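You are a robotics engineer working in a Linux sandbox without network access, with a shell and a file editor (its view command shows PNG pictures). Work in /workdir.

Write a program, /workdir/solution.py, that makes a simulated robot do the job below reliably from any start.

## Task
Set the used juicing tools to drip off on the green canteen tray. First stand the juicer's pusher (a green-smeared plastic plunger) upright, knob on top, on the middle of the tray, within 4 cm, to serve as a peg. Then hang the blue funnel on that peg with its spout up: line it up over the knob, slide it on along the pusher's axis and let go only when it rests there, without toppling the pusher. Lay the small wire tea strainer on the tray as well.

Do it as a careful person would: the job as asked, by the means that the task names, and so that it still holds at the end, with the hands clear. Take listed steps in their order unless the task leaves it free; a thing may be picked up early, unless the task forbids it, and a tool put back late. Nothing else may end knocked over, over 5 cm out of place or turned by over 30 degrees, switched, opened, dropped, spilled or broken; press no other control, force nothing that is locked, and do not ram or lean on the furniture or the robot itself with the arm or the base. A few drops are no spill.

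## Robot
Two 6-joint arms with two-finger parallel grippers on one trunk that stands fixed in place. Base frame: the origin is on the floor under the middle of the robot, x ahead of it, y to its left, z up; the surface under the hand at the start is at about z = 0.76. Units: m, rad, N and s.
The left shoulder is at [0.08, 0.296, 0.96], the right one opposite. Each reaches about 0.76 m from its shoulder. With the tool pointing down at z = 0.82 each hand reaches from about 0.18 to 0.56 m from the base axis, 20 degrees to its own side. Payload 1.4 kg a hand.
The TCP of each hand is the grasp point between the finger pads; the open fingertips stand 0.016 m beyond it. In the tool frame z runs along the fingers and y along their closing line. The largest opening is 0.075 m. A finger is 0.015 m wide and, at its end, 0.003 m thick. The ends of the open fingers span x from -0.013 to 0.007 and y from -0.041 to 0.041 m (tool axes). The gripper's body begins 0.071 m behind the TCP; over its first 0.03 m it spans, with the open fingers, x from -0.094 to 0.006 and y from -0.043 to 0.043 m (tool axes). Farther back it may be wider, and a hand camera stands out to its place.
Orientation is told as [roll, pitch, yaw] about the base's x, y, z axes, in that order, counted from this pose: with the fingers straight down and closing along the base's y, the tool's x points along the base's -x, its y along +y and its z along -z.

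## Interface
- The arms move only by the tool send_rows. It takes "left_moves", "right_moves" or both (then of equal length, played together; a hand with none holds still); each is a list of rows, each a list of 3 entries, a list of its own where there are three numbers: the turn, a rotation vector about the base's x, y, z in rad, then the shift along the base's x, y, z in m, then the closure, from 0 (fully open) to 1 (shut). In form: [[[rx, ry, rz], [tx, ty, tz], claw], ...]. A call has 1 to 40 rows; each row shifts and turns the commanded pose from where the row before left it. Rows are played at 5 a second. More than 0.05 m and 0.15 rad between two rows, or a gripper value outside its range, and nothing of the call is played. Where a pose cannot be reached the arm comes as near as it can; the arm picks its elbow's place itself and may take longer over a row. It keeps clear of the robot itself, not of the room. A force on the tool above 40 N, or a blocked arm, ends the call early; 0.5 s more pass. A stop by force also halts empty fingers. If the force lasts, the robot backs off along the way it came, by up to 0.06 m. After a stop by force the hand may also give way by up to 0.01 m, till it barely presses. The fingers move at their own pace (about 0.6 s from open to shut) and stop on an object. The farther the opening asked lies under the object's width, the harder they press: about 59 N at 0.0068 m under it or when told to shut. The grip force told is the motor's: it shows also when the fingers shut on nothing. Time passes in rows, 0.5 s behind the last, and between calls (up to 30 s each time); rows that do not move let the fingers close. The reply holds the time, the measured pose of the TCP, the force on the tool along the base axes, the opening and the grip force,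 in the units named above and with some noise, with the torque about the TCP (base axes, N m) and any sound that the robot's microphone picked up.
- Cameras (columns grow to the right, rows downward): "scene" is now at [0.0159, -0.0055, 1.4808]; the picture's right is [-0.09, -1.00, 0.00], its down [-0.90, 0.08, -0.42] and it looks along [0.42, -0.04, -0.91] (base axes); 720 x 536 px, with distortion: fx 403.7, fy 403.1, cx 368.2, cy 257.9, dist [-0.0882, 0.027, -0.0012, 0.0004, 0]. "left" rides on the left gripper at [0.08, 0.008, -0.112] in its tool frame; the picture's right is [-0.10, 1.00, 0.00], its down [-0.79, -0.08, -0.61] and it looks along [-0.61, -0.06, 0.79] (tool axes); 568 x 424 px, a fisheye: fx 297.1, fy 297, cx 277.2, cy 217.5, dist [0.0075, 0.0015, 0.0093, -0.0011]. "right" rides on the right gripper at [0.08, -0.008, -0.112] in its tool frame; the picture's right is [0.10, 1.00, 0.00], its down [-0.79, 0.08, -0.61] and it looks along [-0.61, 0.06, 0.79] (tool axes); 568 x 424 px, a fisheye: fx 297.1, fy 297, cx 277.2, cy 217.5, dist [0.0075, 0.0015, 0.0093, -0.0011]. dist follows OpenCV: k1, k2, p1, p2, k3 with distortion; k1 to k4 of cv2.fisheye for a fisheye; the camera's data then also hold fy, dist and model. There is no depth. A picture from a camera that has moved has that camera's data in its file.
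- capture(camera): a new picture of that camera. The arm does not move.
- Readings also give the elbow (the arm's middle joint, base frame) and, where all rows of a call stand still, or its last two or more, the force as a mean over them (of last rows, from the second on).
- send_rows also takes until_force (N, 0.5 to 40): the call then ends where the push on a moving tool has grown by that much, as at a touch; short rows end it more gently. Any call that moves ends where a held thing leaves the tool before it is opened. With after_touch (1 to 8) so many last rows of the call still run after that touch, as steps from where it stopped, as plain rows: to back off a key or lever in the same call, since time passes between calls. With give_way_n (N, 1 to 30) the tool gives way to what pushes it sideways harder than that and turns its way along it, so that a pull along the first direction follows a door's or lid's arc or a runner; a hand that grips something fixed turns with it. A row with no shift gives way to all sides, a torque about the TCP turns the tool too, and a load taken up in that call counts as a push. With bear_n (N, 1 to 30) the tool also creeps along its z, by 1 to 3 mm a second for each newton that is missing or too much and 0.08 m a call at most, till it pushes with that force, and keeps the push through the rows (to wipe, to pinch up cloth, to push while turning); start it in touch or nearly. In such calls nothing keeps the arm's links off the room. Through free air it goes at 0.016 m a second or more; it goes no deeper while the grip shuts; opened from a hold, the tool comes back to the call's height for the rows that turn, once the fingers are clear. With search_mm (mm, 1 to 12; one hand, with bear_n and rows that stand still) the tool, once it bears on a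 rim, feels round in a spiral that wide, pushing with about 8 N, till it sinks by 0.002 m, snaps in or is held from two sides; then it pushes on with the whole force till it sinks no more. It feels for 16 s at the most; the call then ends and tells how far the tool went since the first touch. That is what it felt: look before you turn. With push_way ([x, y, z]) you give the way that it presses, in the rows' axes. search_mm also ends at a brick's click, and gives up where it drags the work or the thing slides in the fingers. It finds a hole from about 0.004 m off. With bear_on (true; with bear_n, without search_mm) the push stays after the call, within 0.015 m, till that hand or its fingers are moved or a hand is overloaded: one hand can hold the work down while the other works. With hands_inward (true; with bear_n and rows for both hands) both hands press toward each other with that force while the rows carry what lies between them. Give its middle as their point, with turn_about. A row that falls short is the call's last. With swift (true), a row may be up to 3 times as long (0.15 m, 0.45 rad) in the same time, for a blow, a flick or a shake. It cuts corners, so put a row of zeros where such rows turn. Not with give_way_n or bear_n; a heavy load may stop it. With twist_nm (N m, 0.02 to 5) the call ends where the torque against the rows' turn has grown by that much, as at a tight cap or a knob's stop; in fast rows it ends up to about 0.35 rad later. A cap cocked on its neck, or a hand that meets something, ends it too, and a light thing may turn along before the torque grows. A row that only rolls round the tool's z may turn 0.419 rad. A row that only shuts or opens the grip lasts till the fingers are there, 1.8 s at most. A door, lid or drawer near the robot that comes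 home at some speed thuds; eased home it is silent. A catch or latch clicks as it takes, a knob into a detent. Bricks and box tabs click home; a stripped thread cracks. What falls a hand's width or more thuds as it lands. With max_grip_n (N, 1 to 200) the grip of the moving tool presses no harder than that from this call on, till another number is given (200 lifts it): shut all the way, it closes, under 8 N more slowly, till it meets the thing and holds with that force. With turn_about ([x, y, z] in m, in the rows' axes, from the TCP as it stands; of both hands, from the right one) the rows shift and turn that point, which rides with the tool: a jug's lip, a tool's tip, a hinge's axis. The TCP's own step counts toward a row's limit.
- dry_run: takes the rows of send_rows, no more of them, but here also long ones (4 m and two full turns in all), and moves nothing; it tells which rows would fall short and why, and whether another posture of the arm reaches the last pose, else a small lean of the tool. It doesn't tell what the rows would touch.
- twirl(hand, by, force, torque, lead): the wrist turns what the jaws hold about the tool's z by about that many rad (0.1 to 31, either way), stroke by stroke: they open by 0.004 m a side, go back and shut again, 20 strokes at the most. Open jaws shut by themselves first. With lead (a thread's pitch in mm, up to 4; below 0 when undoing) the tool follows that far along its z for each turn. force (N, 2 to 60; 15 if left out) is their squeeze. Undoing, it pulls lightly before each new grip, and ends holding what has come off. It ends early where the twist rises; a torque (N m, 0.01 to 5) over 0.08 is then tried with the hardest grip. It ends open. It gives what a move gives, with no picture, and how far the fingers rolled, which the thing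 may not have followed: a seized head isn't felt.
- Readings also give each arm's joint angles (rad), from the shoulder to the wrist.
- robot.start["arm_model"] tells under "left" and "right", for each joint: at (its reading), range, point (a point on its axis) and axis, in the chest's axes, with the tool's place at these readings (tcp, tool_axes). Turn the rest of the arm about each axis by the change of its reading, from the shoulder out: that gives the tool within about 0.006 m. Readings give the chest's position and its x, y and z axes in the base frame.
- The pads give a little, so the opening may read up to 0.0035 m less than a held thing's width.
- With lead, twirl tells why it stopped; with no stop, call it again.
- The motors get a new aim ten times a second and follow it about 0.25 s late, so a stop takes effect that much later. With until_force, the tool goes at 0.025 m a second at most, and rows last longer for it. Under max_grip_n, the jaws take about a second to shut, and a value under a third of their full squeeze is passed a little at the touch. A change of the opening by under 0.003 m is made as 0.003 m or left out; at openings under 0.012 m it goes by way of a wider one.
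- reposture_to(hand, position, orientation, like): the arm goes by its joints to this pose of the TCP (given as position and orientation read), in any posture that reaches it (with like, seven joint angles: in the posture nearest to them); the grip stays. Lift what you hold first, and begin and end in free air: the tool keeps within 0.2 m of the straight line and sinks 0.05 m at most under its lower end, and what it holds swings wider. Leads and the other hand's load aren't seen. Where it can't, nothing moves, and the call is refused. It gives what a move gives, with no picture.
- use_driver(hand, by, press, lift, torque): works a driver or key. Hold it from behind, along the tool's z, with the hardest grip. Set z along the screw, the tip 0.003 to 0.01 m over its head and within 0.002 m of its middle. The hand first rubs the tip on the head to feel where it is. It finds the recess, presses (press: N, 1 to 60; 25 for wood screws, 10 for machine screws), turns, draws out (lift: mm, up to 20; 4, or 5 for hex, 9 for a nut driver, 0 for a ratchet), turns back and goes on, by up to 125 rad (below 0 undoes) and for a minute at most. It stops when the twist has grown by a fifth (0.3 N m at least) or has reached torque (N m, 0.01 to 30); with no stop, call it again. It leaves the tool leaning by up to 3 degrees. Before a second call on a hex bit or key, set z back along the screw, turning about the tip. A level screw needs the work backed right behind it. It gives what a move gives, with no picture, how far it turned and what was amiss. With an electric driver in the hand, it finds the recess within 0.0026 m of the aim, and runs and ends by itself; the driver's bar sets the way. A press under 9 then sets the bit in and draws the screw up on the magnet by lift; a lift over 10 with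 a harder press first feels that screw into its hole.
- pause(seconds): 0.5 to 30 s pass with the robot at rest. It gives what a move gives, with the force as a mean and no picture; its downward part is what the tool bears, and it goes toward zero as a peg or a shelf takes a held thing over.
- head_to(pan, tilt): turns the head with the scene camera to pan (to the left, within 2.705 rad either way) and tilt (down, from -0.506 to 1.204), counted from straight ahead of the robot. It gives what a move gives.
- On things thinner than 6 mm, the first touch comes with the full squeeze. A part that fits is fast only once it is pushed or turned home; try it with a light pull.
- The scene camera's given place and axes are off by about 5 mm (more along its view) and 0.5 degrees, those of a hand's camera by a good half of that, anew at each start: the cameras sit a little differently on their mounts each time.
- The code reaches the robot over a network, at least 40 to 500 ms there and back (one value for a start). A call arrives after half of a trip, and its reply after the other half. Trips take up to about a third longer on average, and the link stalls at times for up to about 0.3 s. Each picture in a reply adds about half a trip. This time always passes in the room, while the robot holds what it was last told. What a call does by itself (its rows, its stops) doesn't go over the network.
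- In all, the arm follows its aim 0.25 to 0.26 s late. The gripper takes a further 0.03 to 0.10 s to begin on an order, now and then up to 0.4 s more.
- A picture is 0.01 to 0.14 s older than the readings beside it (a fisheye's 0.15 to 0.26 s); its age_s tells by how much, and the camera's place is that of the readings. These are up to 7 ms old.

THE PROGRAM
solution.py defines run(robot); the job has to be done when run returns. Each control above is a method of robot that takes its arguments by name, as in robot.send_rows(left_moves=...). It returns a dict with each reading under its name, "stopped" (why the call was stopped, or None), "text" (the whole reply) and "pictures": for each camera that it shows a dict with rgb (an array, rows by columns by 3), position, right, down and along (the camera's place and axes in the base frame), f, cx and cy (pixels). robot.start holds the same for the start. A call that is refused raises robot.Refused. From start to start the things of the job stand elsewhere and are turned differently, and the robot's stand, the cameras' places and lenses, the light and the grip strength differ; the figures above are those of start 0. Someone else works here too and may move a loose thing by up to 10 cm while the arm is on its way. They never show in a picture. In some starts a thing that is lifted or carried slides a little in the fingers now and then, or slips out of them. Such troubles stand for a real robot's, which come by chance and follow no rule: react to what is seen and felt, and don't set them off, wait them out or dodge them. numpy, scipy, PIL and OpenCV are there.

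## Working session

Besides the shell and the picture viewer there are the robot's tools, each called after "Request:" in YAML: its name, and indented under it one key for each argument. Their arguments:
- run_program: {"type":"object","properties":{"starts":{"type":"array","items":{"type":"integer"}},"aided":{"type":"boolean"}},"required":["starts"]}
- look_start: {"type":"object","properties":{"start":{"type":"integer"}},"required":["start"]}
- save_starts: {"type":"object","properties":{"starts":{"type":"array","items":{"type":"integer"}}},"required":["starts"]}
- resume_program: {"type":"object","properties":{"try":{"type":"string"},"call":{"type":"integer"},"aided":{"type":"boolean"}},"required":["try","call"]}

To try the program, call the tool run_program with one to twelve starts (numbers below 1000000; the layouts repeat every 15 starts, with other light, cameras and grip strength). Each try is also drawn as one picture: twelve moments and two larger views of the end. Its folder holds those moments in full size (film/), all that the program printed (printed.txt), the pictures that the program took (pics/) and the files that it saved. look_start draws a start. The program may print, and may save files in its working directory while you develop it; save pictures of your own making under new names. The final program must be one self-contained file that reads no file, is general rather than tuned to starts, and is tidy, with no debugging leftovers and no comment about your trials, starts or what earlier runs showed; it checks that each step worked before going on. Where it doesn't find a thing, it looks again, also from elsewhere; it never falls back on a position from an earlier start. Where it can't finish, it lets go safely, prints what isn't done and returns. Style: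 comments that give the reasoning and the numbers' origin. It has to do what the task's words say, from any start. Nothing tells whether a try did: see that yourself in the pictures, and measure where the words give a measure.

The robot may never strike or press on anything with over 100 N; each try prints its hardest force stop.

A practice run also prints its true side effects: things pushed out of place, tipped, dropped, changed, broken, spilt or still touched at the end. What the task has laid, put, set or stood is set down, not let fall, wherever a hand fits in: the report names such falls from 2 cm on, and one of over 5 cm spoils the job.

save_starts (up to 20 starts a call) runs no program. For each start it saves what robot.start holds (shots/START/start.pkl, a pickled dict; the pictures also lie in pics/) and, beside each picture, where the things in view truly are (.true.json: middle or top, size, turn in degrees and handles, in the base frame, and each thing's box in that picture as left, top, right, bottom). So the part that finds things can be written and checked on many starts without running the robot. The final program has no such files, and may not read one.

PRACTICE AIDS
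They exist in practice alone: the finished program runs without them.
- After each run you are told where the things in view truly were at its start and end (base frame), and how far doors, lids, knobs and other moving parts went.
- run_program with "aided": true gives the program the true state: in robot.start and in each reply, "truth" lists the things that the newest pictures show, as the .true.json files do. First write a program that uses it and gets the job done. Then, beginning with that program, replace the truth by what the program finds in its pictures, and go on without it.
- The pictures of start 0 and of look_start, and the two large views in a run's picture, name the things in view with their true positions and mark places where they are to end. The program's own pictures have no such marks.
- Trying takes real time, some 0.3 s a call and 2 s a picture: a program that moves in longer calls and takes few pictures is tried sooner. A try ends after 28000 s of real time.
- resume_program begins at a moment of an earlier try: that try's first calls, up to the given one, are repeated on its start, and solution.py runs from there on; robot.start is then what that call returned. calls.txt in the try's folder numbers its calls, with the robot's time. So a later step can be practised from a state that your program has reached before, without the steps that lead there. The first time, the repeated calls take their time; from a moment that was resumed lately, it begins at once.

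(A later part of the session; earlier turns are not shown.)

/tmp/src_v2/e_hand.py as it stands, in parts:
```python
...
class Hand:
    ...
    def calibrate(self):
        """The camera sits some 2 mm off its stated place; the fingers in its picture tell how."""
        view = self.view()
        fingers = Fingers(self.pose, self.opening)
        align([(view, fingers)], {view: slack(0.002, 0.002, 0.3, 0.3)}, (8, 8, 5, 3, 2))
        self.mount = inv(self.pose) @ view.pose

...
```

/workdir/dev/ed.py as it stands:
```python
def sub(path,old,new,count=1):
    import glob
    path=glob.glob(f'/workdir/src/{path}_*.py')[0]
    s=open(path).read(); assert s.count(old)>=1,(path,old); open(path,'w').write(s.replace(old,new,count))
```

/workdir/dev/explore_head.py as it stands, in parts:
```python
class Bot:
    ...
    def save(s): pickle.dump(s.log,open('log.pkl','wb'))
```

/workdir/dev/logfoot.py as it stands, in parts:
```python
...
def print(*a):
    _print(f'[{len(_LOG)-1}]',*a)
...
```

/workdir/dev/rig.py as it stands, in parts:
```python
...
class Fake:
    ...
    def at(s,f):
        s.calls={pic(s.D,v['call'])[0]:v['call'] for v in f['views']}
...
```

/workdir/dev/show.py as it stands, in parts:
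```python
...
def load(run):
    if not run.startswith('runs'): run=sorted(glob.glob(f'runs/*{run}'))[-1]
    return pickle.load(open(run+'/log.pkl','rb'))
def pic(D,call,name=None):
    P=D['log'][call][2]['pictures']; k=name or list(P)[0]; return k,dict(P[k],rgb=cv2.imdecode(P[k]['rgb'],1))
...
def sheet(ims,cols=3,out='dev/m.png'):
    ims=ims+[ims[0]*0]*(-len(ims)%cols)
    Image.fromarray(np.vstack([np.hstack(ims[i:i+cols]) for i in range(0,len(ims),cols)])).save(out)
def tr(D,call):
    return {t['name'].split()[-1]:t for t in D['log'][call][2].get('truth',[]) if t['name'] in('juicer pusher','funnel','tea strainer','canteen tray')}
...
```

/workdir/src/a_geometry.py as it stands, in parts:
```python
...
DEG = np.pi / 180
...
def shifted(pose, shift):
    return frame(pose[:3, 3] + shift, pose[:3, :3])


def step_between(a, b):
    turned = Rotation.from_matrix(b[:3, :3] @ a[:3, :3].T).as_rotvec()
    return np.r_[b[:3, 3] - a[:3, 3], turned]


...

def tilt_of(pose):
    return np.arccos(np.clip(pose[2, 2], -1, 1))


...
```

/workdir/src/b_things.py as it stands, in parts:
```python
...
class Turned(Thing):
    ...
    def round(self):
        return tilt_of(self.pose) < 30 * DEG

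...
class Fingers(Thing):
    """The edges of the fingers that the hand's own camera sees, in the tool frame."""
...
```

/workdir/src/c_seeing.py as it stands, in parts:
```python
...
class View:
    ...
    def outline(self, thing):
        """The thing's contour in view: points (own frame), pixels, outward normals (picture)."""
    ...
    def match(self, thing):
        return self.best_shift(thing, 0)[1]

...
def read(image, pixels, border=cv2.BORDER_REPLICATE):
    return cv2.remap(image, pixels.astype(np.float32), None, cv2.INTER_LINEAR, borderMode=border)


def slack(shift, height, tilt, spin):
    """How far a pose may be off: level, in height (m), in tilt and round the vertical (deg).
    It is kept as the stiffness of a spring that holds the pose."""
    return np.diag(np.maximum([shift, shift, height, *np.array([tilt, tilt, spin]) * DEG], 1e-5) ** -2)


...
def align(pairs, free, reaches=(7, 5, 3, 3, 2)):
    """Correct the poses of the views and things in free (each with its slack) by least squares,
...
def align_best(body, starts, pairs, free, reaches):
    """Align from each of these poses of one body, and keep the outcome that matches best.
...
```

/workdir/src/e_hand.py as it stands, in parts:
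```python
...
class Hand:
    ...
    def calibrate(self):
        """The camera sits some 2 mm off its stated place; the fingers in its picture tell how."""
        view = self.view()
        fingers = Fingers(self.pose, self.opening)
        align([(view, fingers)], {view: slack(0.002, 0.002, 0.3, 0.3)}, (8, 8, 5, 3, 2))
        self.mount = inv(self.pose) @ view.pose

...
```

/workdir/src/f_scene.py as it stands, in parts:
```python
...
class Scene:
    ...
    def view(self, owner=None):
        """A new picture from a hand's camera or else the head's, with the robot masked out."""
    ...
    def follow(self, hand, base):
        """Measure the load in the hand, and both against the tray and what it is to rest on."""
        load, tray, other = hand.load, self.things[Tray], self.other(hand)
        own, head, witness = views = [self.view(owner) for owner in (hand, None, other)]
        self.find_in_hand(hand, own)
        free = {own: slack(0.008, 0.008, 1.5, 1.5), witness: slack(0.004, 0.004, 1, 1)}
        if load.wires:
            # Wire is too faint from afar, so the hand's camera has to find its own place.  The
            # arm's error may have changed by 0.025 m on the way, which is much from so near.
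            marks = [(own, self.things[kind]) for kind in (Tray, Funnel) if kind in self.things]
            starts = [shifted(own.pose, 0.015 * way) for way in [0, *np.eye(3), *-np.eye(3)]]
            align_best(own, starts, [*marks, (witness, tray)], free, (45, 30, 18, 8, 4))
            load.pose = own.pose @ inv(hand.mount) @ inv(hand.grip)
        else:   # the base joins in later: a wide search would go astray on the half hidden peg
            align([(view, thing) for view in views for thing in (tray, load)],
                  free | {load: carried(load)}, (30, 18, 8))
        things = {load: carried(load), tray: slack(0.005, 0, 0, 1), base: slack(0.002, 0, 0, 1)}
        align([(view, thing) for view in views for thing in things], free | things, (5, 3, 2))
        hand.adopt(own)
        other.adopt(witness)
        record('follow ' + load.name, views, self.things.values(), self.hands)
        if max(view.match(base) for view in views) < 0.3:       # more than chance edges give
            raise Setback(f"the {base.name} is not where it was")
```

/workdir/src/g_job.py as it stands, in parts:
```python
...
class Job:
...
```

View /workdir/dev/m.png

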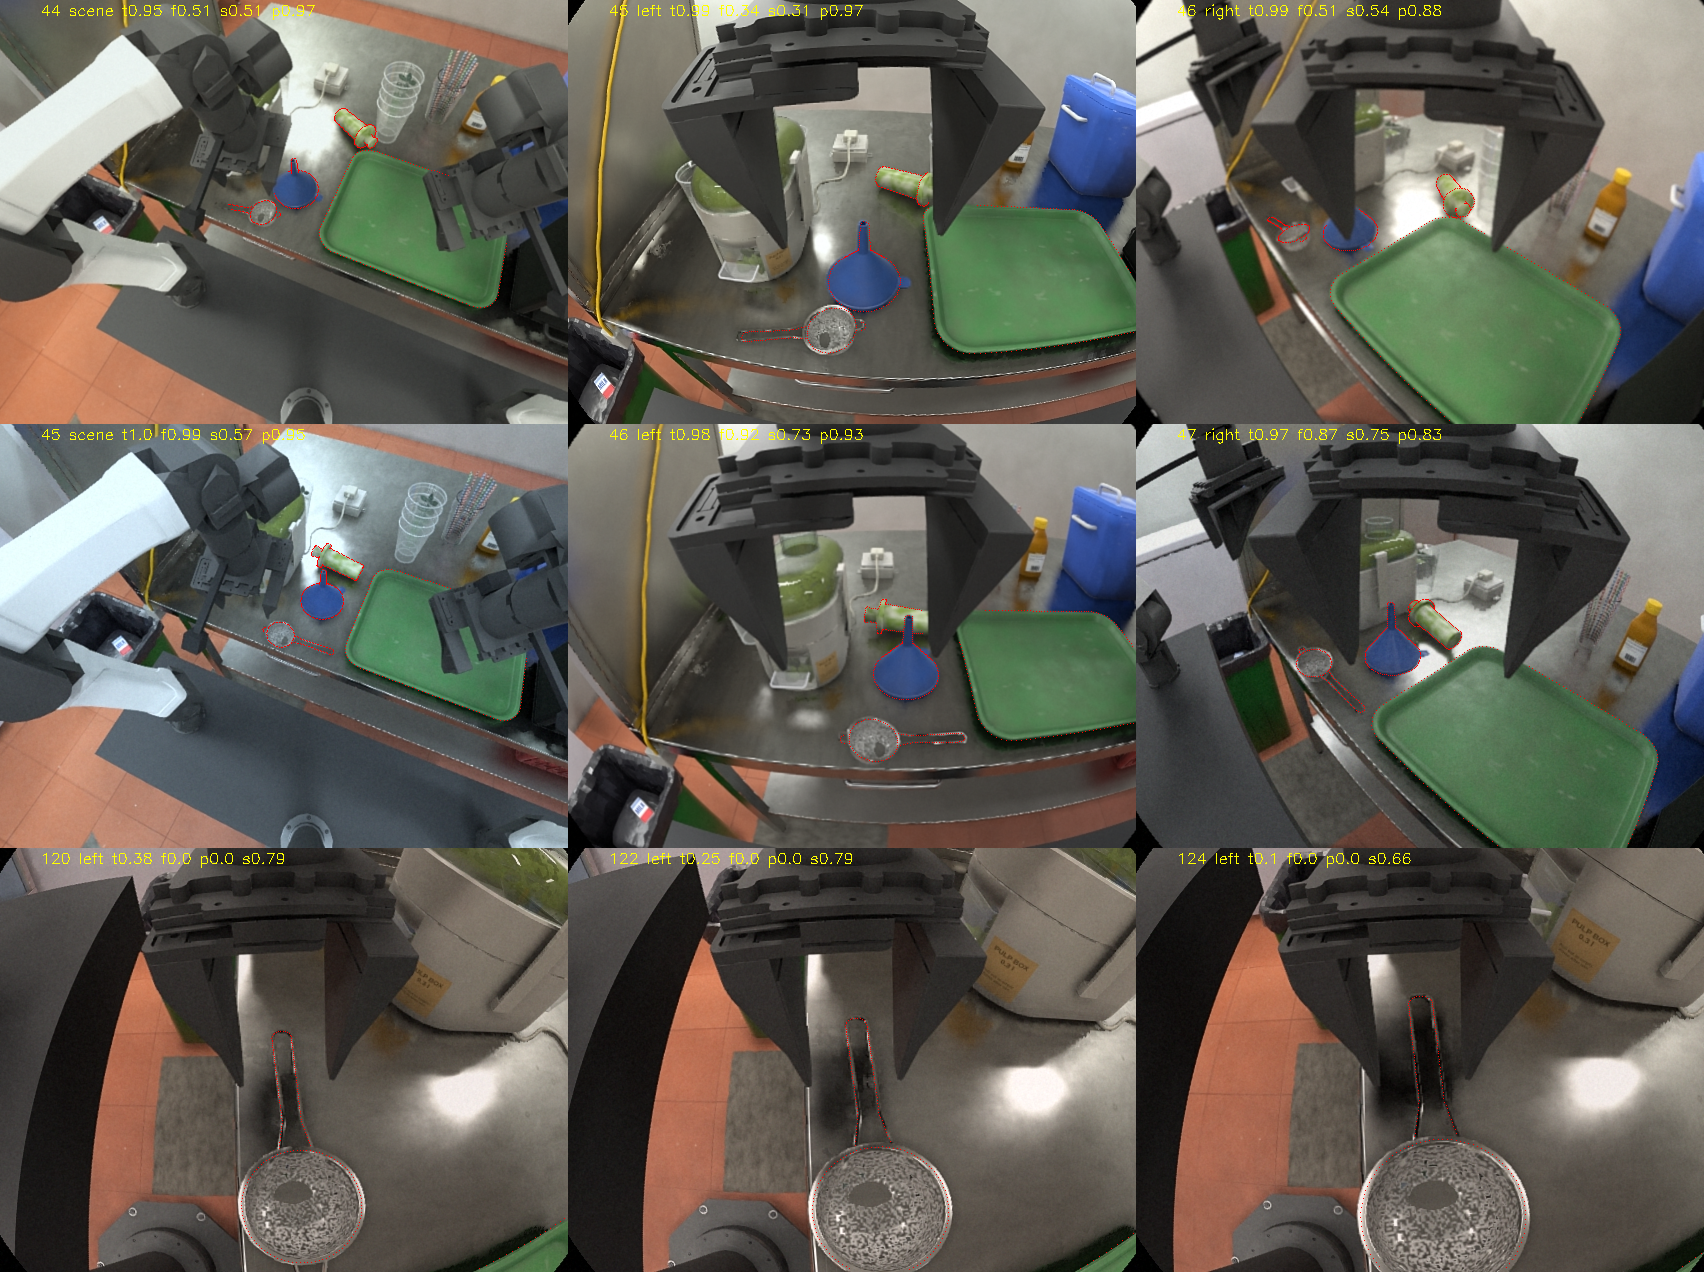

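```bash
cd /workdir && python3 - <<'E'
exec(open('dev/rig.py').read())
D=load('runs/009_start40')
for i in (17,18,19,20):
    f=D['fits'][i]; p,r,a=f['hands']['left']; print(i,p[:3,3].round(4),r[:3,3].round(4),(step_between(r,p)[3:]/DEG).round(1), (Rotation.from_matrix(f['things']['strainer'][:3,:3]).as_rotvec()/DEG).round(1))
print(D['log'][124][2]['truth'])
k,p=pic(D,124); a=cv2.resize(p['rgb'][::-1,::-1][120:424,150:450],None,fx=3,fy=3,interpolation=cv2.INTER_CUBIC)
k,p=pic(D,116); b=cv2.resize(p['rgb'][::-1,::-1][120:424,150:450],None,fx=3,fy=3,interpolation=cv2.INTER_CUBIC)
Image.fromarray(np.hstack([a,b])).save('dev/m.png')
E
```

```text
17 [0.2498 0.3627 1.0841] [0.259  0.3668 1.0633] [ 2.4 -0.9  1. ] [-0.  -0.  89.5]
18 [0.2869 0.2731 0.8609] [0.2804 0.2696 0.839 ] [-0.1  2.7 -0.3] [-0.   0.  88.1]
19 [0.2876 0.2651 0.8268] [0.2794 0.274  0.8174] [ 1.1  2.6 -2. ] [-0.   0.  87.5]
20 [0.2954 0.2649 0.8013] [0.2861 0.2758 0.7912] [ 2.2  1.9 -2.5] [-0.   0.  86.4]
[{'name': 'juicer pusher', 'centre': [0.42, -0.092, 0.837], 'size': [0.07, 0.07, 0.146], 'yaw': 170.0, 'tilt': 0, 'foot_top_z': [0.764, 0.91]}, {'name': 'serving tray', 'top': [0.414, -0.087, 0.764], 'size': [0.37, 0.26], 'yaw': 91.0}, {'name': 'funnel', 'centre': [0.409, -0.09, 0.913], 'size': [0.135, 0.115, 0.125], 'yaw': 171.0, 'tilt': 4, 'foot_top_z': [0.846, 0.981]}, {'name': 'tea strainer', 'centre': [0.289, 0.249, 0.784], 'size': [0.184, 0.065, 0.047], 'yaw': -91.0, 'tilt': 0, 'foot_top_z': [0.76, 0.807], 'handles': [[0.29, 0.289, 0.774]]}, {'name': 'pulp lump', 'centre': [0.408, 0.401, 0.795], 'size': [0.026, 0.026, 0.018], 'yaw': 160.0, 'tilt': 9, 'foot_top_z': [0.784, 0.806]}, {'name': 'pulp lump', 'centre': [0.409, 0.4, 0.779], 'size': [0.026, 0.026, 0.018], 'yaw': -39.0, 'tilt': 19, 'foot_top_z':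 [0.765, 0.793]}, {'name': 'pulp lump', 'centre': [0.405, 0.421, 0.792], 'size': [0.026, 0.026, 0.018], 'yaw': 99.0, 'tilt': 20, 'foot_top_z': [0.778, 0.806]}, {'name': 'pulp box', 'centre': [0.406, 0.417, 0.805], 'size': [0.068, 0.099, 0.072], 'yaw': -90.0, 'tilt': 0, 'foot_top_z': [0.769, 0.841], 'handles': [[0.367, 0.417, 0.807]]}, {'name': 'pulp lump', 'centre': [0.408, 0.429, 0.78], 'size': [0.026, 0.026, 0.018], 'yaw': -89.0, 'tilt': 28, 'foot_top_z': [0.765, 0.796]}, {'name': 'tool drawer', 'centre': [0.438, 0.25, 0.647], 'handles': [[0.265, 0.25, 0.66]], 'moves': 'slides', 'axis': [-1.0, 0.0, 0.0], 'now': 0.0, 'shut_open': [0.0, 0.34]}, {'name': 'pulp lump', 'centre': [0.437, 0.429, 0.797], 'size': [0.026, 0.026, 0.018], 'yaw': -149.0, 'tilt': 25, 'foot_top_z': [0.781, 0.813]}, {'name': 'right juicer latch', 'centre': [0.489, 0.333, 0.89], 'handles': [[0.489, 0.333, 0.932]], 'moves': 'turns', 'axis': [1.0, 0.0, 0.0], 'pivot': [0.489, 0.334, 0.819], 'now': 0.0, 'shut_open': [0.0, 28.0]}, {'name': 'juicer', 'centre': [0.534, 0.417, 0.835], 'size': [0.155, 0.3, 0.15], 'yaw': -90.0, 'tilt': 0, 'foot_top_z': [0.76, 0.91]}, {'name': 'film roll', 'centre': [0.406, -0.462, 1.152], 'moves': 'turns', 'axis': [0.0, -1.0, 0.0], 'pivot': [0.406, -0.462, 1.152], 'now': -0.0, 'shut_open': [0.0, 360.0]}, {'name': 'sealer plate', 'centre': [0.391, -0.462, 0.944], 'moves': 'slides', 'axis': [0.0, 0.0, -1.0], 'now': -0.0, 'shut_open': [0.0, 0.026]}, {'name': 'cup sealer', 'centre': [0.402, -0.457, 0.97], 'size': [0.249, 0.192, 0.42], 'yaw': -90.0, 'tilt': 0, 'foot_top_z': [0.76, 1.18]}]
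```

View /workdir/dev/m.png

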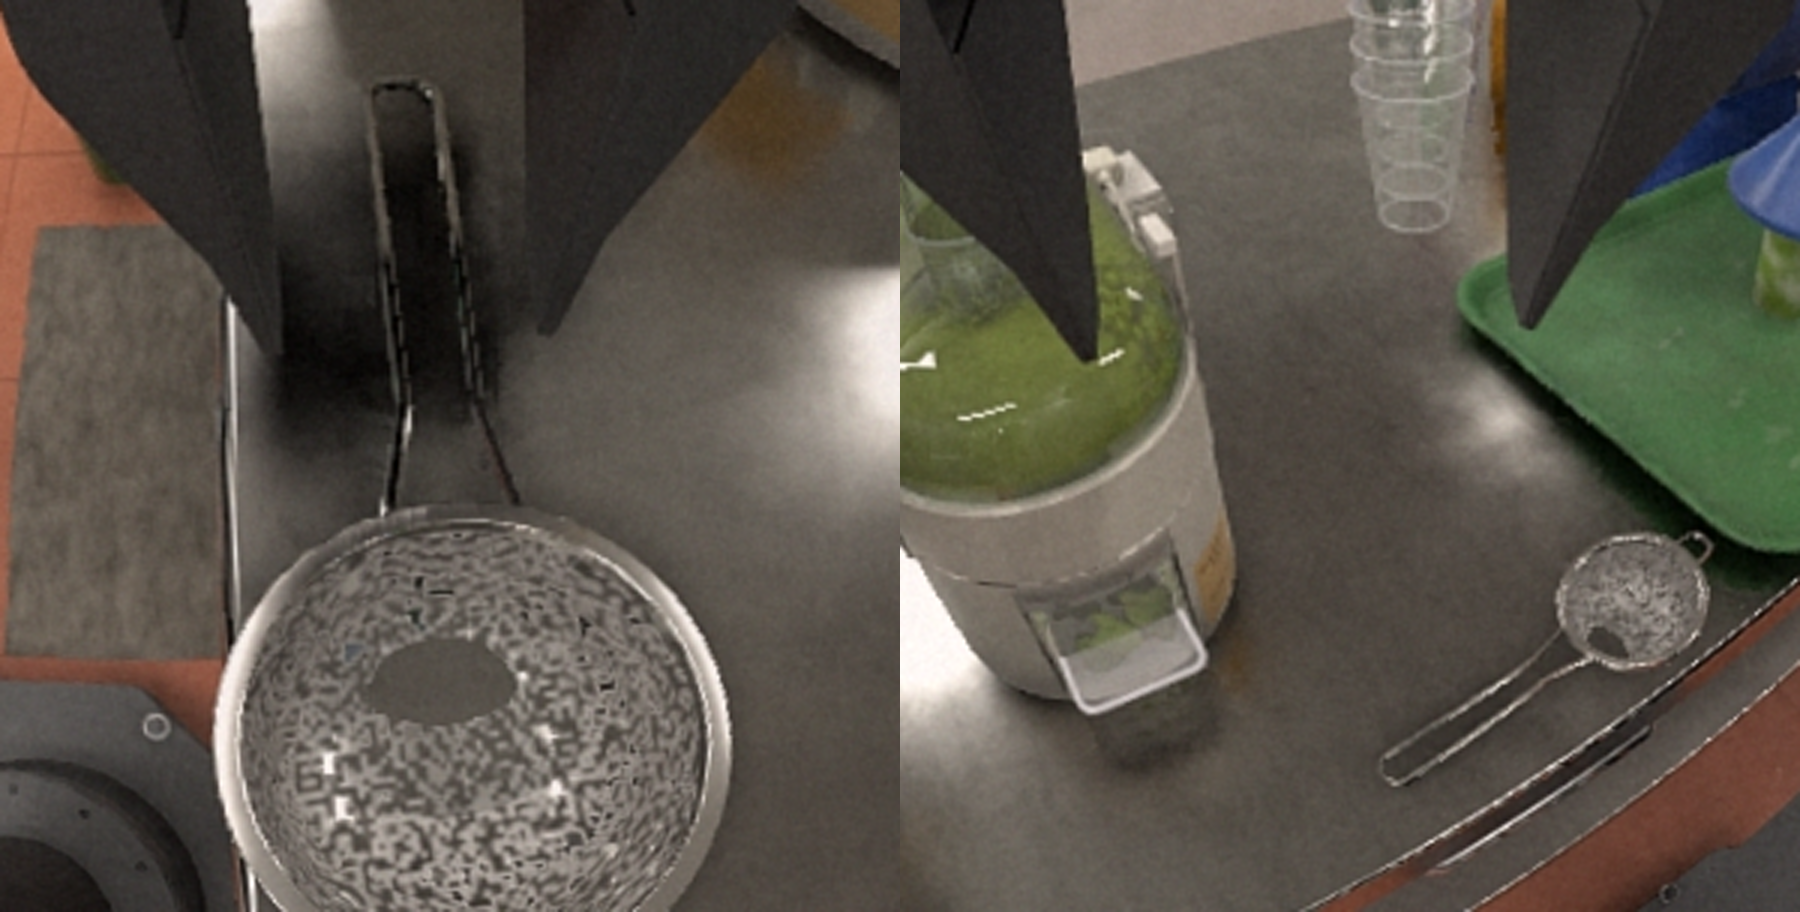

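```bash
cd /workdir && cat > dev/t14.py <<'E'
exec(open('dev/rig.py').read())
Fake.Refused=Exception
for run in sorted(glob.glob('runs/'+sys.argv[1])):
    D=load(run)
    W=[f for f in D['fits'] if f['tag']=='watch strainer']
    if not W: continue
    job=Job(Fake(D))
    closes=[c for c,t in D['ev'] if t.startswith('width') and c>W[0]['call']]
    c=closes[0] if closes else W[2]['call']+3
    f=[w for w in W if w['call']<c][-1]
    pl=[t for cc,t in D['ev'] if t.startswith('plan') and cc<c][-1]; side=pl.split()[1]
    r=D['log'][c][2]; p,rd,a=f['hands'][side]
    h=[h for h in job.hands if h.side==side][0]
    job.robot.at(D['fits'][0]); h.calibrate(); m=(inv(h.stated_mount)@h.mount); dm=h.mount[:3,3]-h.stated_mount[:3,3]
    prev=[D['log'][k][2] for k in range(f['call']-4,c+1) if D['log'][k][0]=='send_rows']
    print(run[5:],pl[5:],'mount',(dm*1e3).round(1),(step_between(h.stated_mount,h.mount)[3:]/DEG).round(1),'z',round(p[2,3],4),'Fz',[x[side+'_ft_force'][2] for x in prev])
E
python3 dev/t14.py '00[789]*'
```

```text
007_start15 left 0.04 0.033 lean 0 head -85 mount [ 1.4  0.3 -1.7] [-0.1  0.1  0.1] z 0.7812 Fz [2.4, -0.4, 0.6, -0.9, 0.0]
007_start16 left 0.022 0.025 lean 10 head 96 mount [ 1.4 -2.9 -0.9] [-0.1  0.1  0.2] z 0.7832 Fz [1.4, 2.1, 2.8]
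007_start17 left 0.048 0.031 lean 30 head -83 mount [ 1.5 -1.7 -2.9] [0.1 0.1 0. ] z 0.7823 Fz [1.0, 1.4, 0.6, -2.2, -1.5, 0.3]
007_start18 left 0.035 0.036 lean 20 head -95 mount [-1.   1.2  0.7] [-0.1  0.1 -0.1] z 0.782 Fz [0.5, 0.6, 1.2, -1.1, -1.0, 0.6]
007_start19 left 0.041 0.032 lean 10 head 92 mount [-1.2  1.1  0.6] [-0.3  0.   0.1] z 0.7817 Fz [1.2, 2.0, 1.0, -1.5, -1.4, -0.6]
007_start20 left 0.04 0.04 lean 0 head -91 mount [-0.4 -2.1 -1.6] [ 0.2 -0.   0. ] z 0.7826 Fz [-0.9, -0.9, -1.4, -2.2, -0.1]
007_start21 left 0.039 0.041 lean 10 head -92 mount [-0.9 -0.1 -0.2] [-0.2  0.1  0.1] z 0.7819 Fz [1.8, 2.1, 0.5, -0.5, -0.6]
007_start22 left 0.027 0.032 lean 10 head -91 mount [ 0.7 -1.1 -5.7] [ 0.1 -0.1  0. ] z 0.782 Fz [1.5, 0.6, -0.8, -2.7, -0.8]
007_start23 left 0.026 0.029 lean 10 head -89 mount [-1.1 -1.8  0.8] [-0.1  0.   0.1] z 0.7814 Fz [1.1, 0.8, 0.3, -1.6, -2.4, 0.3]
007_start24 left 0.031 0.03 lean 10 head -90 mount [-1.5  1.6 -0.5] [-0.1 -0.1 -0. ] z 0.7824 Fz [0.6, 0.7, 0.0, -1.5, -1.7, -0.7]
007_start25 left 0.044 0.032 lean 10 head -91 mount [-2.5 -0.8  1.5] [ 0.1 -0.1 -0. ] z 0.782 Fz [0.8, -0.4, -1.1, -1.1, -2.3, 1.0]
007_start26 left 0.003 0.009 lean 10 head -74 mount [ 3.8  1.6 -5.9] [-0.  -0.  -0.1] z 0.7824 Fz [1.1, 1.1, 0.9, 0.3, -0.7, -0.1, -2.4, -0.7]
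008_start27 left 0.007 0.031 lean 30 head -88 mount [ 0.4 -2.8 -1.8] [ 0.2 -0.1  0.1] z 0.7848 Fz [-1.9, -2.1, -1.4, -1.6, 0.3, 1.2, 0.5, 1.1]
008_start28 left 0.029 0.032 lean 10 head -90 mount [ 1.2 -1.  -1.6] [0.  0.  0.1] z 0.7825 Fz [1.6, -0.4, -1.4, -1.7, -1.6, -0.1, 1.3, 2.4, 1.4, 0.9]
008_start29 left 0.035 0.033 lean 10 head -86 mount [-1.3 -2.1  3.7] [0.2 0.1 0.1] z 0.7836 Fz [3.5, 6.7, 6.9, 6.0, 12.7, 16.1, 22.1, 25.2, 26.6, 28.1, 25.2]
008_start30 left 0.04 0.035 lean 0 head -85 mount [-0.9  2.6 -1.2] [-0.  -0.1 -0.2] z 0.7829 Fz [2.6, 2.1, 2.3]
008_start31 left 0.027 0.029 lean 10 head 97 mount [ 0.5  0.1 -3. ] [-0. -0. -0.] z 0.7831 Fz [2.9, 0.7, 0.9, 0.1]
008_start32 left 0.023 0.01 lean 10 head -87 mount [0.5 1.5 1.4] [-0.1 -0.  -0.1] z 0.7816 Fz [2.1, 2.0, 1.5, 0.6, 0.3]
008_start33 left 0.039 0.031 lean 20 head -94 mount [-2.4  0.  -0.3] [-0.2 -0.2  0.1] z 0.7829 Fz [2.3, 1.1, 0.1, -1.1, -1.4, -1.9, -1.8]
008_start34 left 0.034 0.033 lean 0 head -88 mount [-3.1 -1.8  0.5] [0.  0.1 0.1] z 0.7821 Fz [1.7, 1.4, 0.9, 1.5]
008_start35 left 0.013 0.018 lean 10 head -89 mount [-0.4 -1.3  1.2] [0.1 0.  0.1] z 0.7823 Fz [1.1, 1.2, 2.0, 2.9]
008_start36 left 0.035 0.031 lean 10 head 87 mount [-0.5 -2.5 -1. ] [0.  0.1 0.1] z 0.7815 Fz [1.3, 2.0, 1.1, 0.9, 0.5, -1.0, -0.6, 0.3]
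008_start37 left 0.034 0.028 lean 10 head -90 mount [-0.9  1.8 -0.5] [-0.1 -0.1 -0.1] z 0.7821 Fz [1.4, 1.9, 0.0, -3.1, -1.8, -0.1, 1.0, 1.2]
008_start38 left 0.037 0.032 lean 10 head -90 mount [-0.5  0.9 -5.3] [-0.1 -0.  -0. ] z 0.7822 Fz [2.1, 2.2, -1.0, -2.3, -2.3, -0.8]
009_start28 left 0.03 0.032 lean 10 head -90 mount [ 1.2 -1.  -1.6] [0.  0.  0.1] z 0.7829 Fz [0.8, -0.5, -2.8, -2.0, -1.7, -0.6, -0.6]
009_start37 right 0.031 0.029 lean 30 head 90 mount [ 2.6 -0.4 -3.8] [-0.2 -0.   0. ] z 0.7833 Fz [1.1, 1.0, 1.2, 1.1]
009_start39 left 0.035 0.026 lean 10 head -89 mount [-1.8  0.7  0.3] [-0.4 -0.   0.2] z 0.7827 Fz [2.2, 2.6, 2.2]
009_start40 left 0.039 0.036 lean 10 head 89 mount [1.3 0.3 3.8] [ 0.1  0.2 -0. ] z 0.8013 Fz [2.0, 1.4, 11.2, 16.5, 23.5]
009_start41 left 0.037 0.032 lean 10 head -89 mount [ 2.9  0.8 -6.7] [ 0. -0. -0.] z 0.7827 Fz [1.6, 1.3, 1.5]
009_start42 left 0.024 0.031 lean 30 head -87 mount [ 3.1 -0.6 -2.2] [-0.1 -0.   0.1] z 0.7828 Fz [1.0, 2.1, 0.9]
009_start43 left 0.031 0.03 lean 10 head -90 mount [ 1.1 -0.  -4. ] [-0.1 -0.   0.1] z 0.7826 Fz [1.7, 2.2, -1.2, -1.5, -2.5, -3.0, -0.5]
009_start44 left 0.03 0.033 lean 10 head -86 mount [-0.8  1.5  0.5] [-0.   0.  -0.2] z 0.7818 Fz [1.6, 1.2, -0.9, -0.4]
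009_start45 left 0.044 0.031 lean 10 head -85 mount [-0.9 -0.8 -3.5] [-0.1 -0.3  0.2] z 0.7838 Fz [0.5, 1.8, 0.5, 1.2]
009_start46 left 0.022 0.033 lean 10 head 96 mount [-0.6  1.9  1.5] [-0.2  0.1 -0. ] z 0.782 Fz [0.9, 0.5, -1.7, -1.5, -1.9, -1.3, -1.8, -0.1]
009_start47 left 0.039 0.041 lean 30 head -83 mount [ 1.9 -0.  -1.8] [-0.2  0.2  0.1] z 0.7826 Fz [1.8, 2.5, 2.3]
009_start48 left 0.047 0.032 lean 20 head -94 mount [-0.4 -0.4 -2.3] [-0.1  0.1  0. ] z 0.7827 Fz [1.8, 1.9, 0.8, 1.4, -0.1]
```

```bash
cd /workdir && python3 - <<'E'
exec(open('dev/rig.py').read())
S=set()
for run in sorted(glob.glob('runs/00[789]*')):
    D=load(run); t=tr(D,D['fits'][0]['call'])
    if 'strainer' in t: print(run[5:],t['strainer']['centre'],t['strainer']['size'],end=' | ')
print()
ims=[]
for run in ('009_start40','008_start29','009_start41','008_start38'):
    D=load('runs/'+run); job=Job(Fake(D)); job.robot.at(D['fits'][0]); h=job.hands[0]
    for cal in (0,1):
        if cal: h.calibrate()
        v=h.view(); k,p=pic(D,job.robot.calls['left']); sc=3
        im=cv2.resize(p['rgb'],None,fx=sc,fy=sc,interpolation=cv2.INTER_CUBIC); im=np.uint8(255*(im/255)**.6)
        for q in (v.outline(Fingers(h.pose,h.opening))[1]+.5)*sc: cv2.circle(im,(int(q[0]),int(q[1])),1,(255,0,0),-1)
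        if cal: ims.append(im[::-1,::-1][250:800,350:1350])
        print(run,p['f'],p['cx'],p['cy'],h.opening,v.match(Fingers(h.pose,h.opening)))
sheet(ims,2)
E
```

```text
007_start15 [0.243, 0.203, 0.784] [0.184, 0.065, 0.047] | 007_start16 [0.299, 0.314, 0.784] [0.184, 0.065, 0.047] | 007_start17 [0.338, 0.186, 0.784] [0.184, 0.065, 0.047] | 007_start18 [0.33, 0.194, 0.784] [0.184, 0.065, 0.047] | 007_start19 [0.275, 0.307, 0.784] [0.184, 0.065, 0.047] | 007_start20 [0.3, 0.26, 0.784] [0.184, 0.065, 0.047] | 007_start21 [0.329, 0.365, 0.784] [0.184, 0.065, 0.047] | 007_start22 [0.25, 0.16, 0.784] [0.184, 0.065, 0.047] | 007_start23 [0.25, 0.16, 0.784] [0.184, 0.065, 0.047] | 007_start24 [0.26, 0.167, 0.784] [0.184, 0.065, 0.047] | 007_start25 [0.289, 0.249, 0.784] [0.184, 0.065, 0.047] | 007_start26 [0.3, 0.21, 0.784] [0.184, 0.065, 0.047] | 008_start27 [0.351, 0.199, 0.784] [0.184, 0.065, 0.047] | 008_start28 [0.3, 0.21, 0.784] [0.184, 0.065, 0.047] | 008_start29 [0.229, 0.336, 0.784] [0.184, 0.065, 0.047] | 008_start30 [0.243, 0.203, 0.784] [0.184, 0.065, 0.047] | 008_start31 [0.299, 0.314, 0.784] [0.184, 0.065, 0.047] | 008_start32 [0.338, 0.186, 0.784] [0.184, 0.065, 0.047] | 008_start33 [0.33, 0.194, 0.784] [0.184, 0.065, 0.047] | 008_start34 [0.275, 0.307, 0.784] [0.184, 0.065, 0.047] | 008_start35 [0.3, 0.26, 0.784] [0.184, 0.065, 0.047] | 008_start36 [0.329, 0.365, 0.784] [0.184, 0.065, 0.047] | 008_start37 [0.25, 0.16, 0.784] [0.184, 0.065, 0.047] | 008_start38 [0.25, 0.16, 0.784] [0.184, 0.065, 0.047] | 009_start28 [0.3, 0.21, 0.784] [0.184, 0.065, 0.047] | 009_start37 [0.25, 0.16, 0.784] [0.184, 0.065, 0.047] | 009_start39 [0.26, 0.167, 0.784] [0.184, 0.065, 0.047] | 009_start40 [0.289, 0.249, 0.784] [0.184, 0.065, 0.047] | 009_start41 [0.3, 0.21, 0.784]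 [0.184, 0.065, 0.047] | 009_start42 [0.351, 0.199, 0.784] [0.184, 0.065, 0.047] | 009_start43 [0.3, 0.21, 0.784] [0.184, 0.065, 0.047] | 009_start44 [0.229, 0.336, 0.784] [0.184, 0.065, 0.047] | 009_start45 [0.243, 0.203, 0.784] [0.184, 0.065, 0.047] | 009_start46 [0.299, 0.314, 0.784] [0.184, 0.065, 0.047] | 009_start47 [0.338, 0.186, 0.784] [0.184, 0.065, 0.047] | 009_start48 [0.33, 0.194, 0.784] [0.184, 0.065, 0.047] | 
009_start40 297.1 277.2 217.5 0.075 0.28900728
009_start40 297.1 277.2 217.5 0.075 0.46731967
008_start29 297.1 277.2 217.5 0.0749 0.12704363
008_start29 297.1 277.2 217.5 0.0749 0.43002743
009_start41 297.1 277.2 217.5 0.075 0.43616113
009_start41 297.1 277.2 217.5 0.075 0.7993816
008_start38 297.1 277.2 217.5 0.0749 0.33846265
008_start38 297.1 277.2 217.5 0.0749 0.7589718
```

View /workdir/dev/m.png

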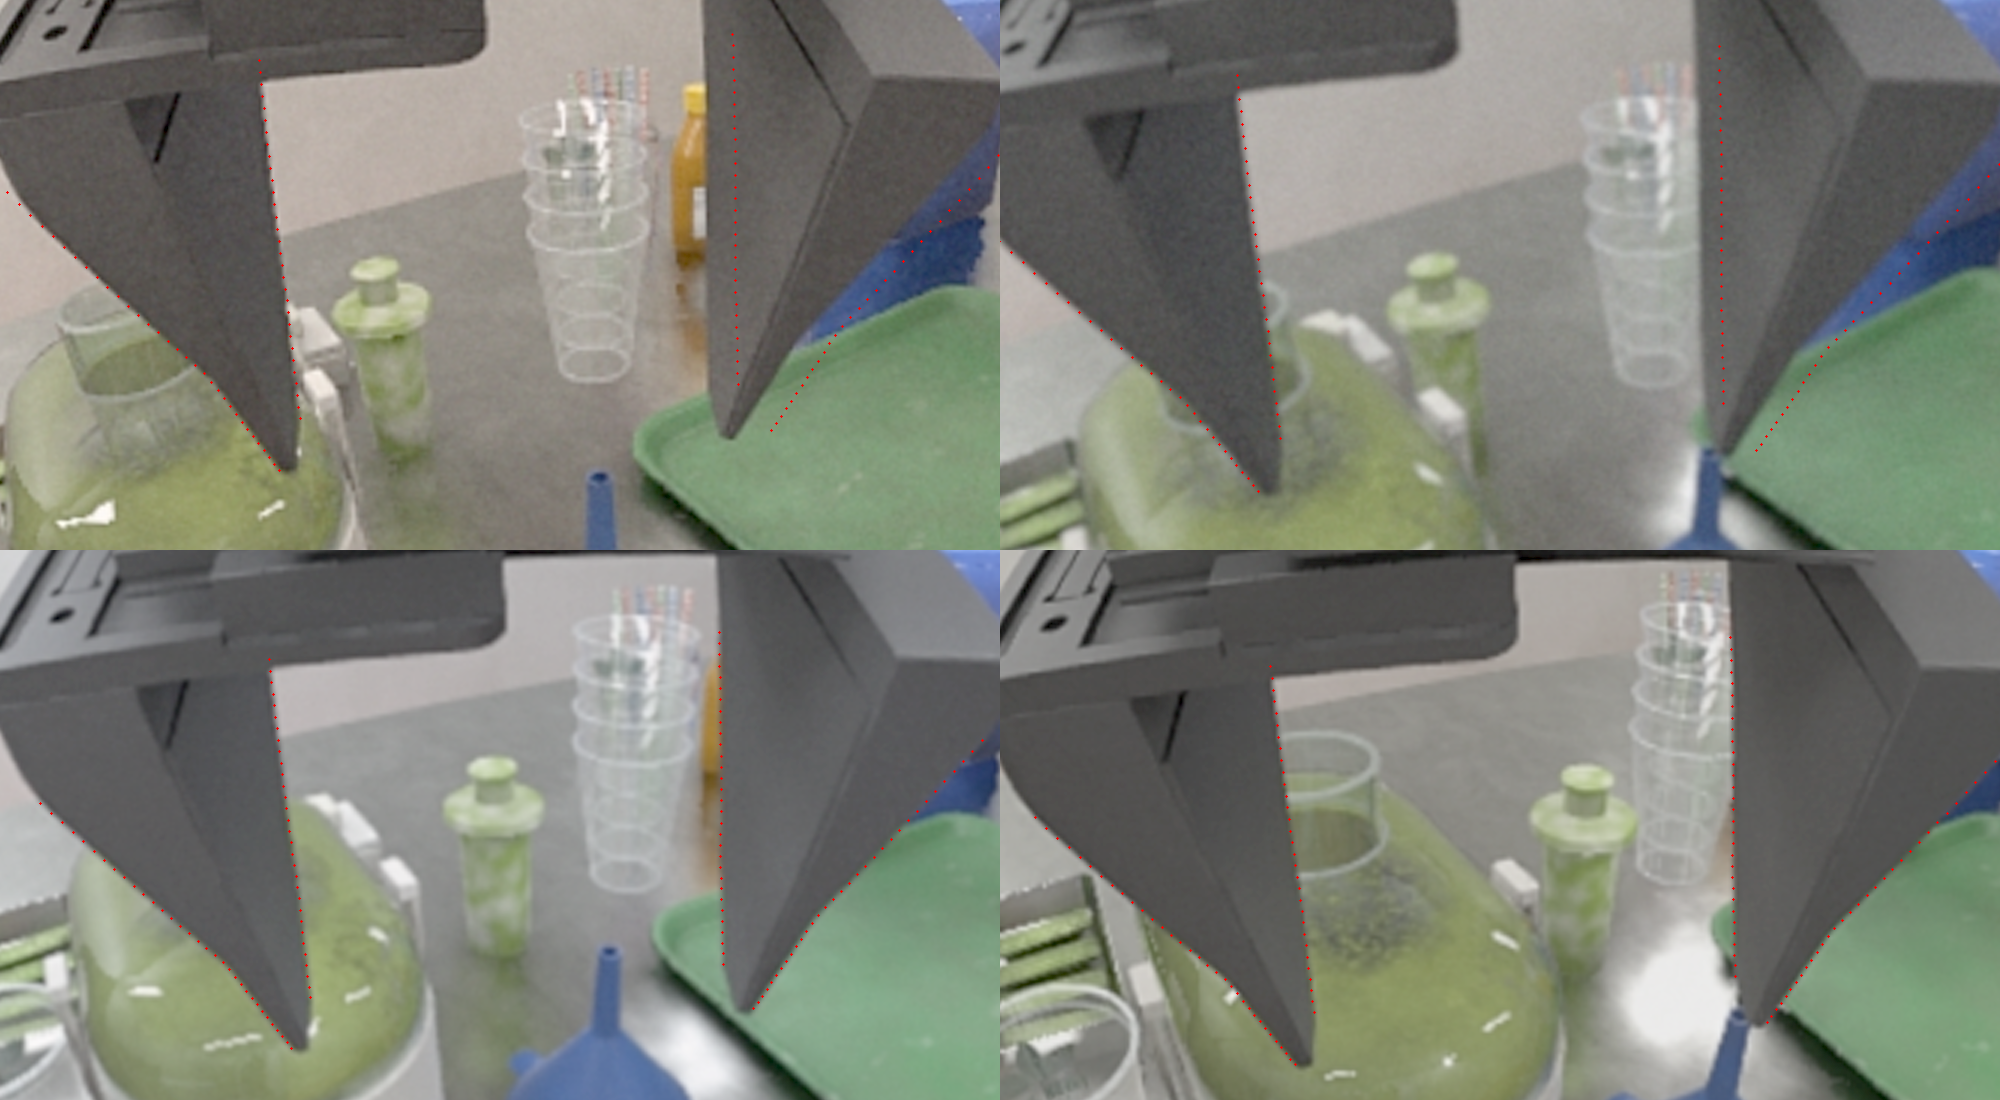

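```bash
cd /workdir && cp -r src /tmp/src_v3 && cat dev/ed.py && python3 - <<'E'
exec(open('/workdir/dev/ed.py').read())
sub('e','''        """The camera sits some 2 mm off its stated place; the fingers in its picture tell how."""
        view = self.view()
        fingers = Fingers(self.pose, self.opening)
        align([(view, fingers)], {view: slack(0.002, 0.002, 0.3, 0.3)}, (8, 8, 5, 3, 2))
''','''        """The camera sits some 3 mm off its stated place; the fingers in its picture tell how.
        They are so near that this shifts them by 10 pixels, hence the starts all around."""
        view = self.view()
        fingers = Fingers(self.pose, self.opening)
        align_best(view, around(view.pose, 0.005), [(view, fingers)],
                   {view: slack(0.004, 0.004, 0.3, 0.3)}, (8, 8, 5, 3, 2))
''')
sub('a','''def tilt_of(pose):''','''def around(pose, distance):
    """The pose, and the same shifted either way along each axis."""
    return [shifted(pose, distance * way) for way in [0, *np.eye(3), *-np.eye(3)]]


def tilt_of(pose):''')
sub('f','''            starts = [shifted(own.pose, 0.015 * way) for way in [0, *np.eye(3), *-np.eye(3)]]
            align_best(own, starts, [*marks, (witness, tray)], free, (45, 30, 18, 8, 4))
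''','''            align_best(own, around(own.pose, 0.015), [*marks, (witness, tray)], free,
                       (45, 30, 18, 8, 4))
''')
E
cat > dev/t15.py <<'E'
exec(open('dev/rig.py').read())
R=[]
for run in sorted(glob.glob('runs/'+sys.argv[1])):
    D=load(run); job=Job(Fake(D)); out=[]
    caps=[i for i,l in enumerate(D['log'][:8]) if l[0]=='capture']
    for h in job.hands:
        c=[i for i in caps if D['log'][i][1]['camera']==h.side][0]
        job.robot.calls={h.side:c}; h.calibrate(); v=h.view()
        dm=(h.mount[:3,3]-h.stated_mount[:3,3])@h.stated_mount[:3,:3]
        R.append(dm)
        out+=[(dm*1e3).round(1),round(float(v.match(Fingers(h.pose,h.opening))),2)]
    print(run[5:],*out)
print(np.mean(R,0),np.std(R,0))
E
python3 dev/t15.py '00[789]*'
```

```text
def sub(path,old,new,count=1):
    import glob
    path=glob.glob(f'/workdir/src/{path}_*.py')[0]
    s=open(path).read(); assert s.count(old)>=1,(path,old); open(path,'w').write(s.replace(old,new,count))
007_start15 [ 0.2 -0.  -2.4] 0.78 [1.5 0.9 1.7] 0.82
007_start16 [-3.4 -0.3 -1.5] 0.77 [ 1.1 -1.1 -9.3] 0.85
007_start17 [-2.   0.8 -3.2] 0.84 [ 0.2 -1.8  1. ] 0.82
007_start18 [1.5 0.3 1.1] 0.83 [ 3.  -1.5 -0.7] 0.81
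007_start19 [1.4 0.5 1.2] 0.81 [ 2.   0.2 -2.3] 0.85
007_start20 [-2.3  1.5 -1. ] 0.75 [-1.   1.6  4.4] 0.85
007_start21 [0.  0.8 0.4] 0.79 [ 1.2 -1.1 -0.5] 0.84
007_start22 [-1.3  3.3 -5.1] 0.82 [1.4 2.4 3.9] 0.79
007_start23 [-1.9  0.6  1.4] 0.78 [ 2.8 -1.   1.2] 0.84
007_start24 [2.  1.4 0.5] 0.78 [-1.3  0.7  2.4] 0.84
007_start25 [-0.6  1.1  2.8] 0.81 [ 0.4  0.3 -5.7] 0.84
007_start26 [ 1.3  0.6 -7.4] 0.8 [-1.3  0.4  0.6] 0.83
008_start27 [-3.1  1.1 -1.6] 0.79 [-0.2  3.2 -3.7] 0.8
008_start28 [-1.2  0.2 -2. ] 0.79 [0.3 1.2 3.7] 0.85
008_start29 [-4.6 -0.9 -3.6] 0.75 [-2.4  1.8  2.9] 0.86
008_start30 [ 3.   1.3 -0.6] 0.77 [ 0.5 -0.6 -2.1] 0.85
008_start31 [ 0.1  1.5 -2.8] 0.77 [-0.4  3.8 -3.3] 0.84
008_start32 [ 1.6 -1.5  0.8] 0.8 [ 0.9  0.4 -5.1] 0.82
008_start33 [0.3 2.2 1.2] 0.82 [ 1.3  3.  -3.3] 0.83
008_start34 [-1.7  2.3  2.5] 0.74 [0.8 2.2 4.2] 0.81
008_start35 [-1.3 -0.4  1.3] 0.79 [ 1.7  1.  -5.7] 0.81
008_start36 [-2.7  1.3 -0.4] 0.8 [ 2.9 -0.5 -0.7] 0.79
008_start37 [2.1 0.8 0.1] 0.81 [-0.1  0.4 -4.8] 0.78
008_start38 [ 1.1  3.7 -4.2] 0.76 [ 2.9  1.  -6.9] 0.82
009_start28 [-1.2  0.1 -2. ] 0.8 [0.3 1.2 3.7] 0.85
009_start37 [2.1 0.8 0.1] 0.82 [-0.2  0.3 -4.8] 0.77
009_start39 [0.9 1.2 1.4] 0.82 [-0.2 -0.1 -2.8] 0.82
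009_start40 [-2.4 -2.3 -8.9] 0.8 [ 3.  -5.1 -1.2] 0.82
009_start41 [ 0.6  1.9 -7.4] 0.8 [ 0.1  0.2 -0.9] 0.79
009_start42 [-1.  -1.1 -3.7] 0.81 [ 2.   1.8 -9.2] 0.78
009_start43 [-0.1  1.7 -4. ] 0.8 [2.4 1.5 1.9] 0.83
009_start44 [1.8 0.2 0.7] 0.8 [3.7 0.9 4.4] 0.85
009_start45 [-2.8  2.6  5.8] 0.79 [-1.7  0.3 -0.2] 0.81
009_start46 [ 2.2 -0.6  1.5] 0.8 [-2.9  2.7 -7.3] 0.8
009_start47 [-0.3 -0.4 -2.7] 0.81 [1.7 1.6 1.2] 0.83
009_start48 [-0.4  1.8 -1.6] 0.84 [2.5 3.8 0.4] 0.81
[ 0.00023319  0.00075778 -0.00119529] [0.00181989 0.00149177 0.00348162]
```

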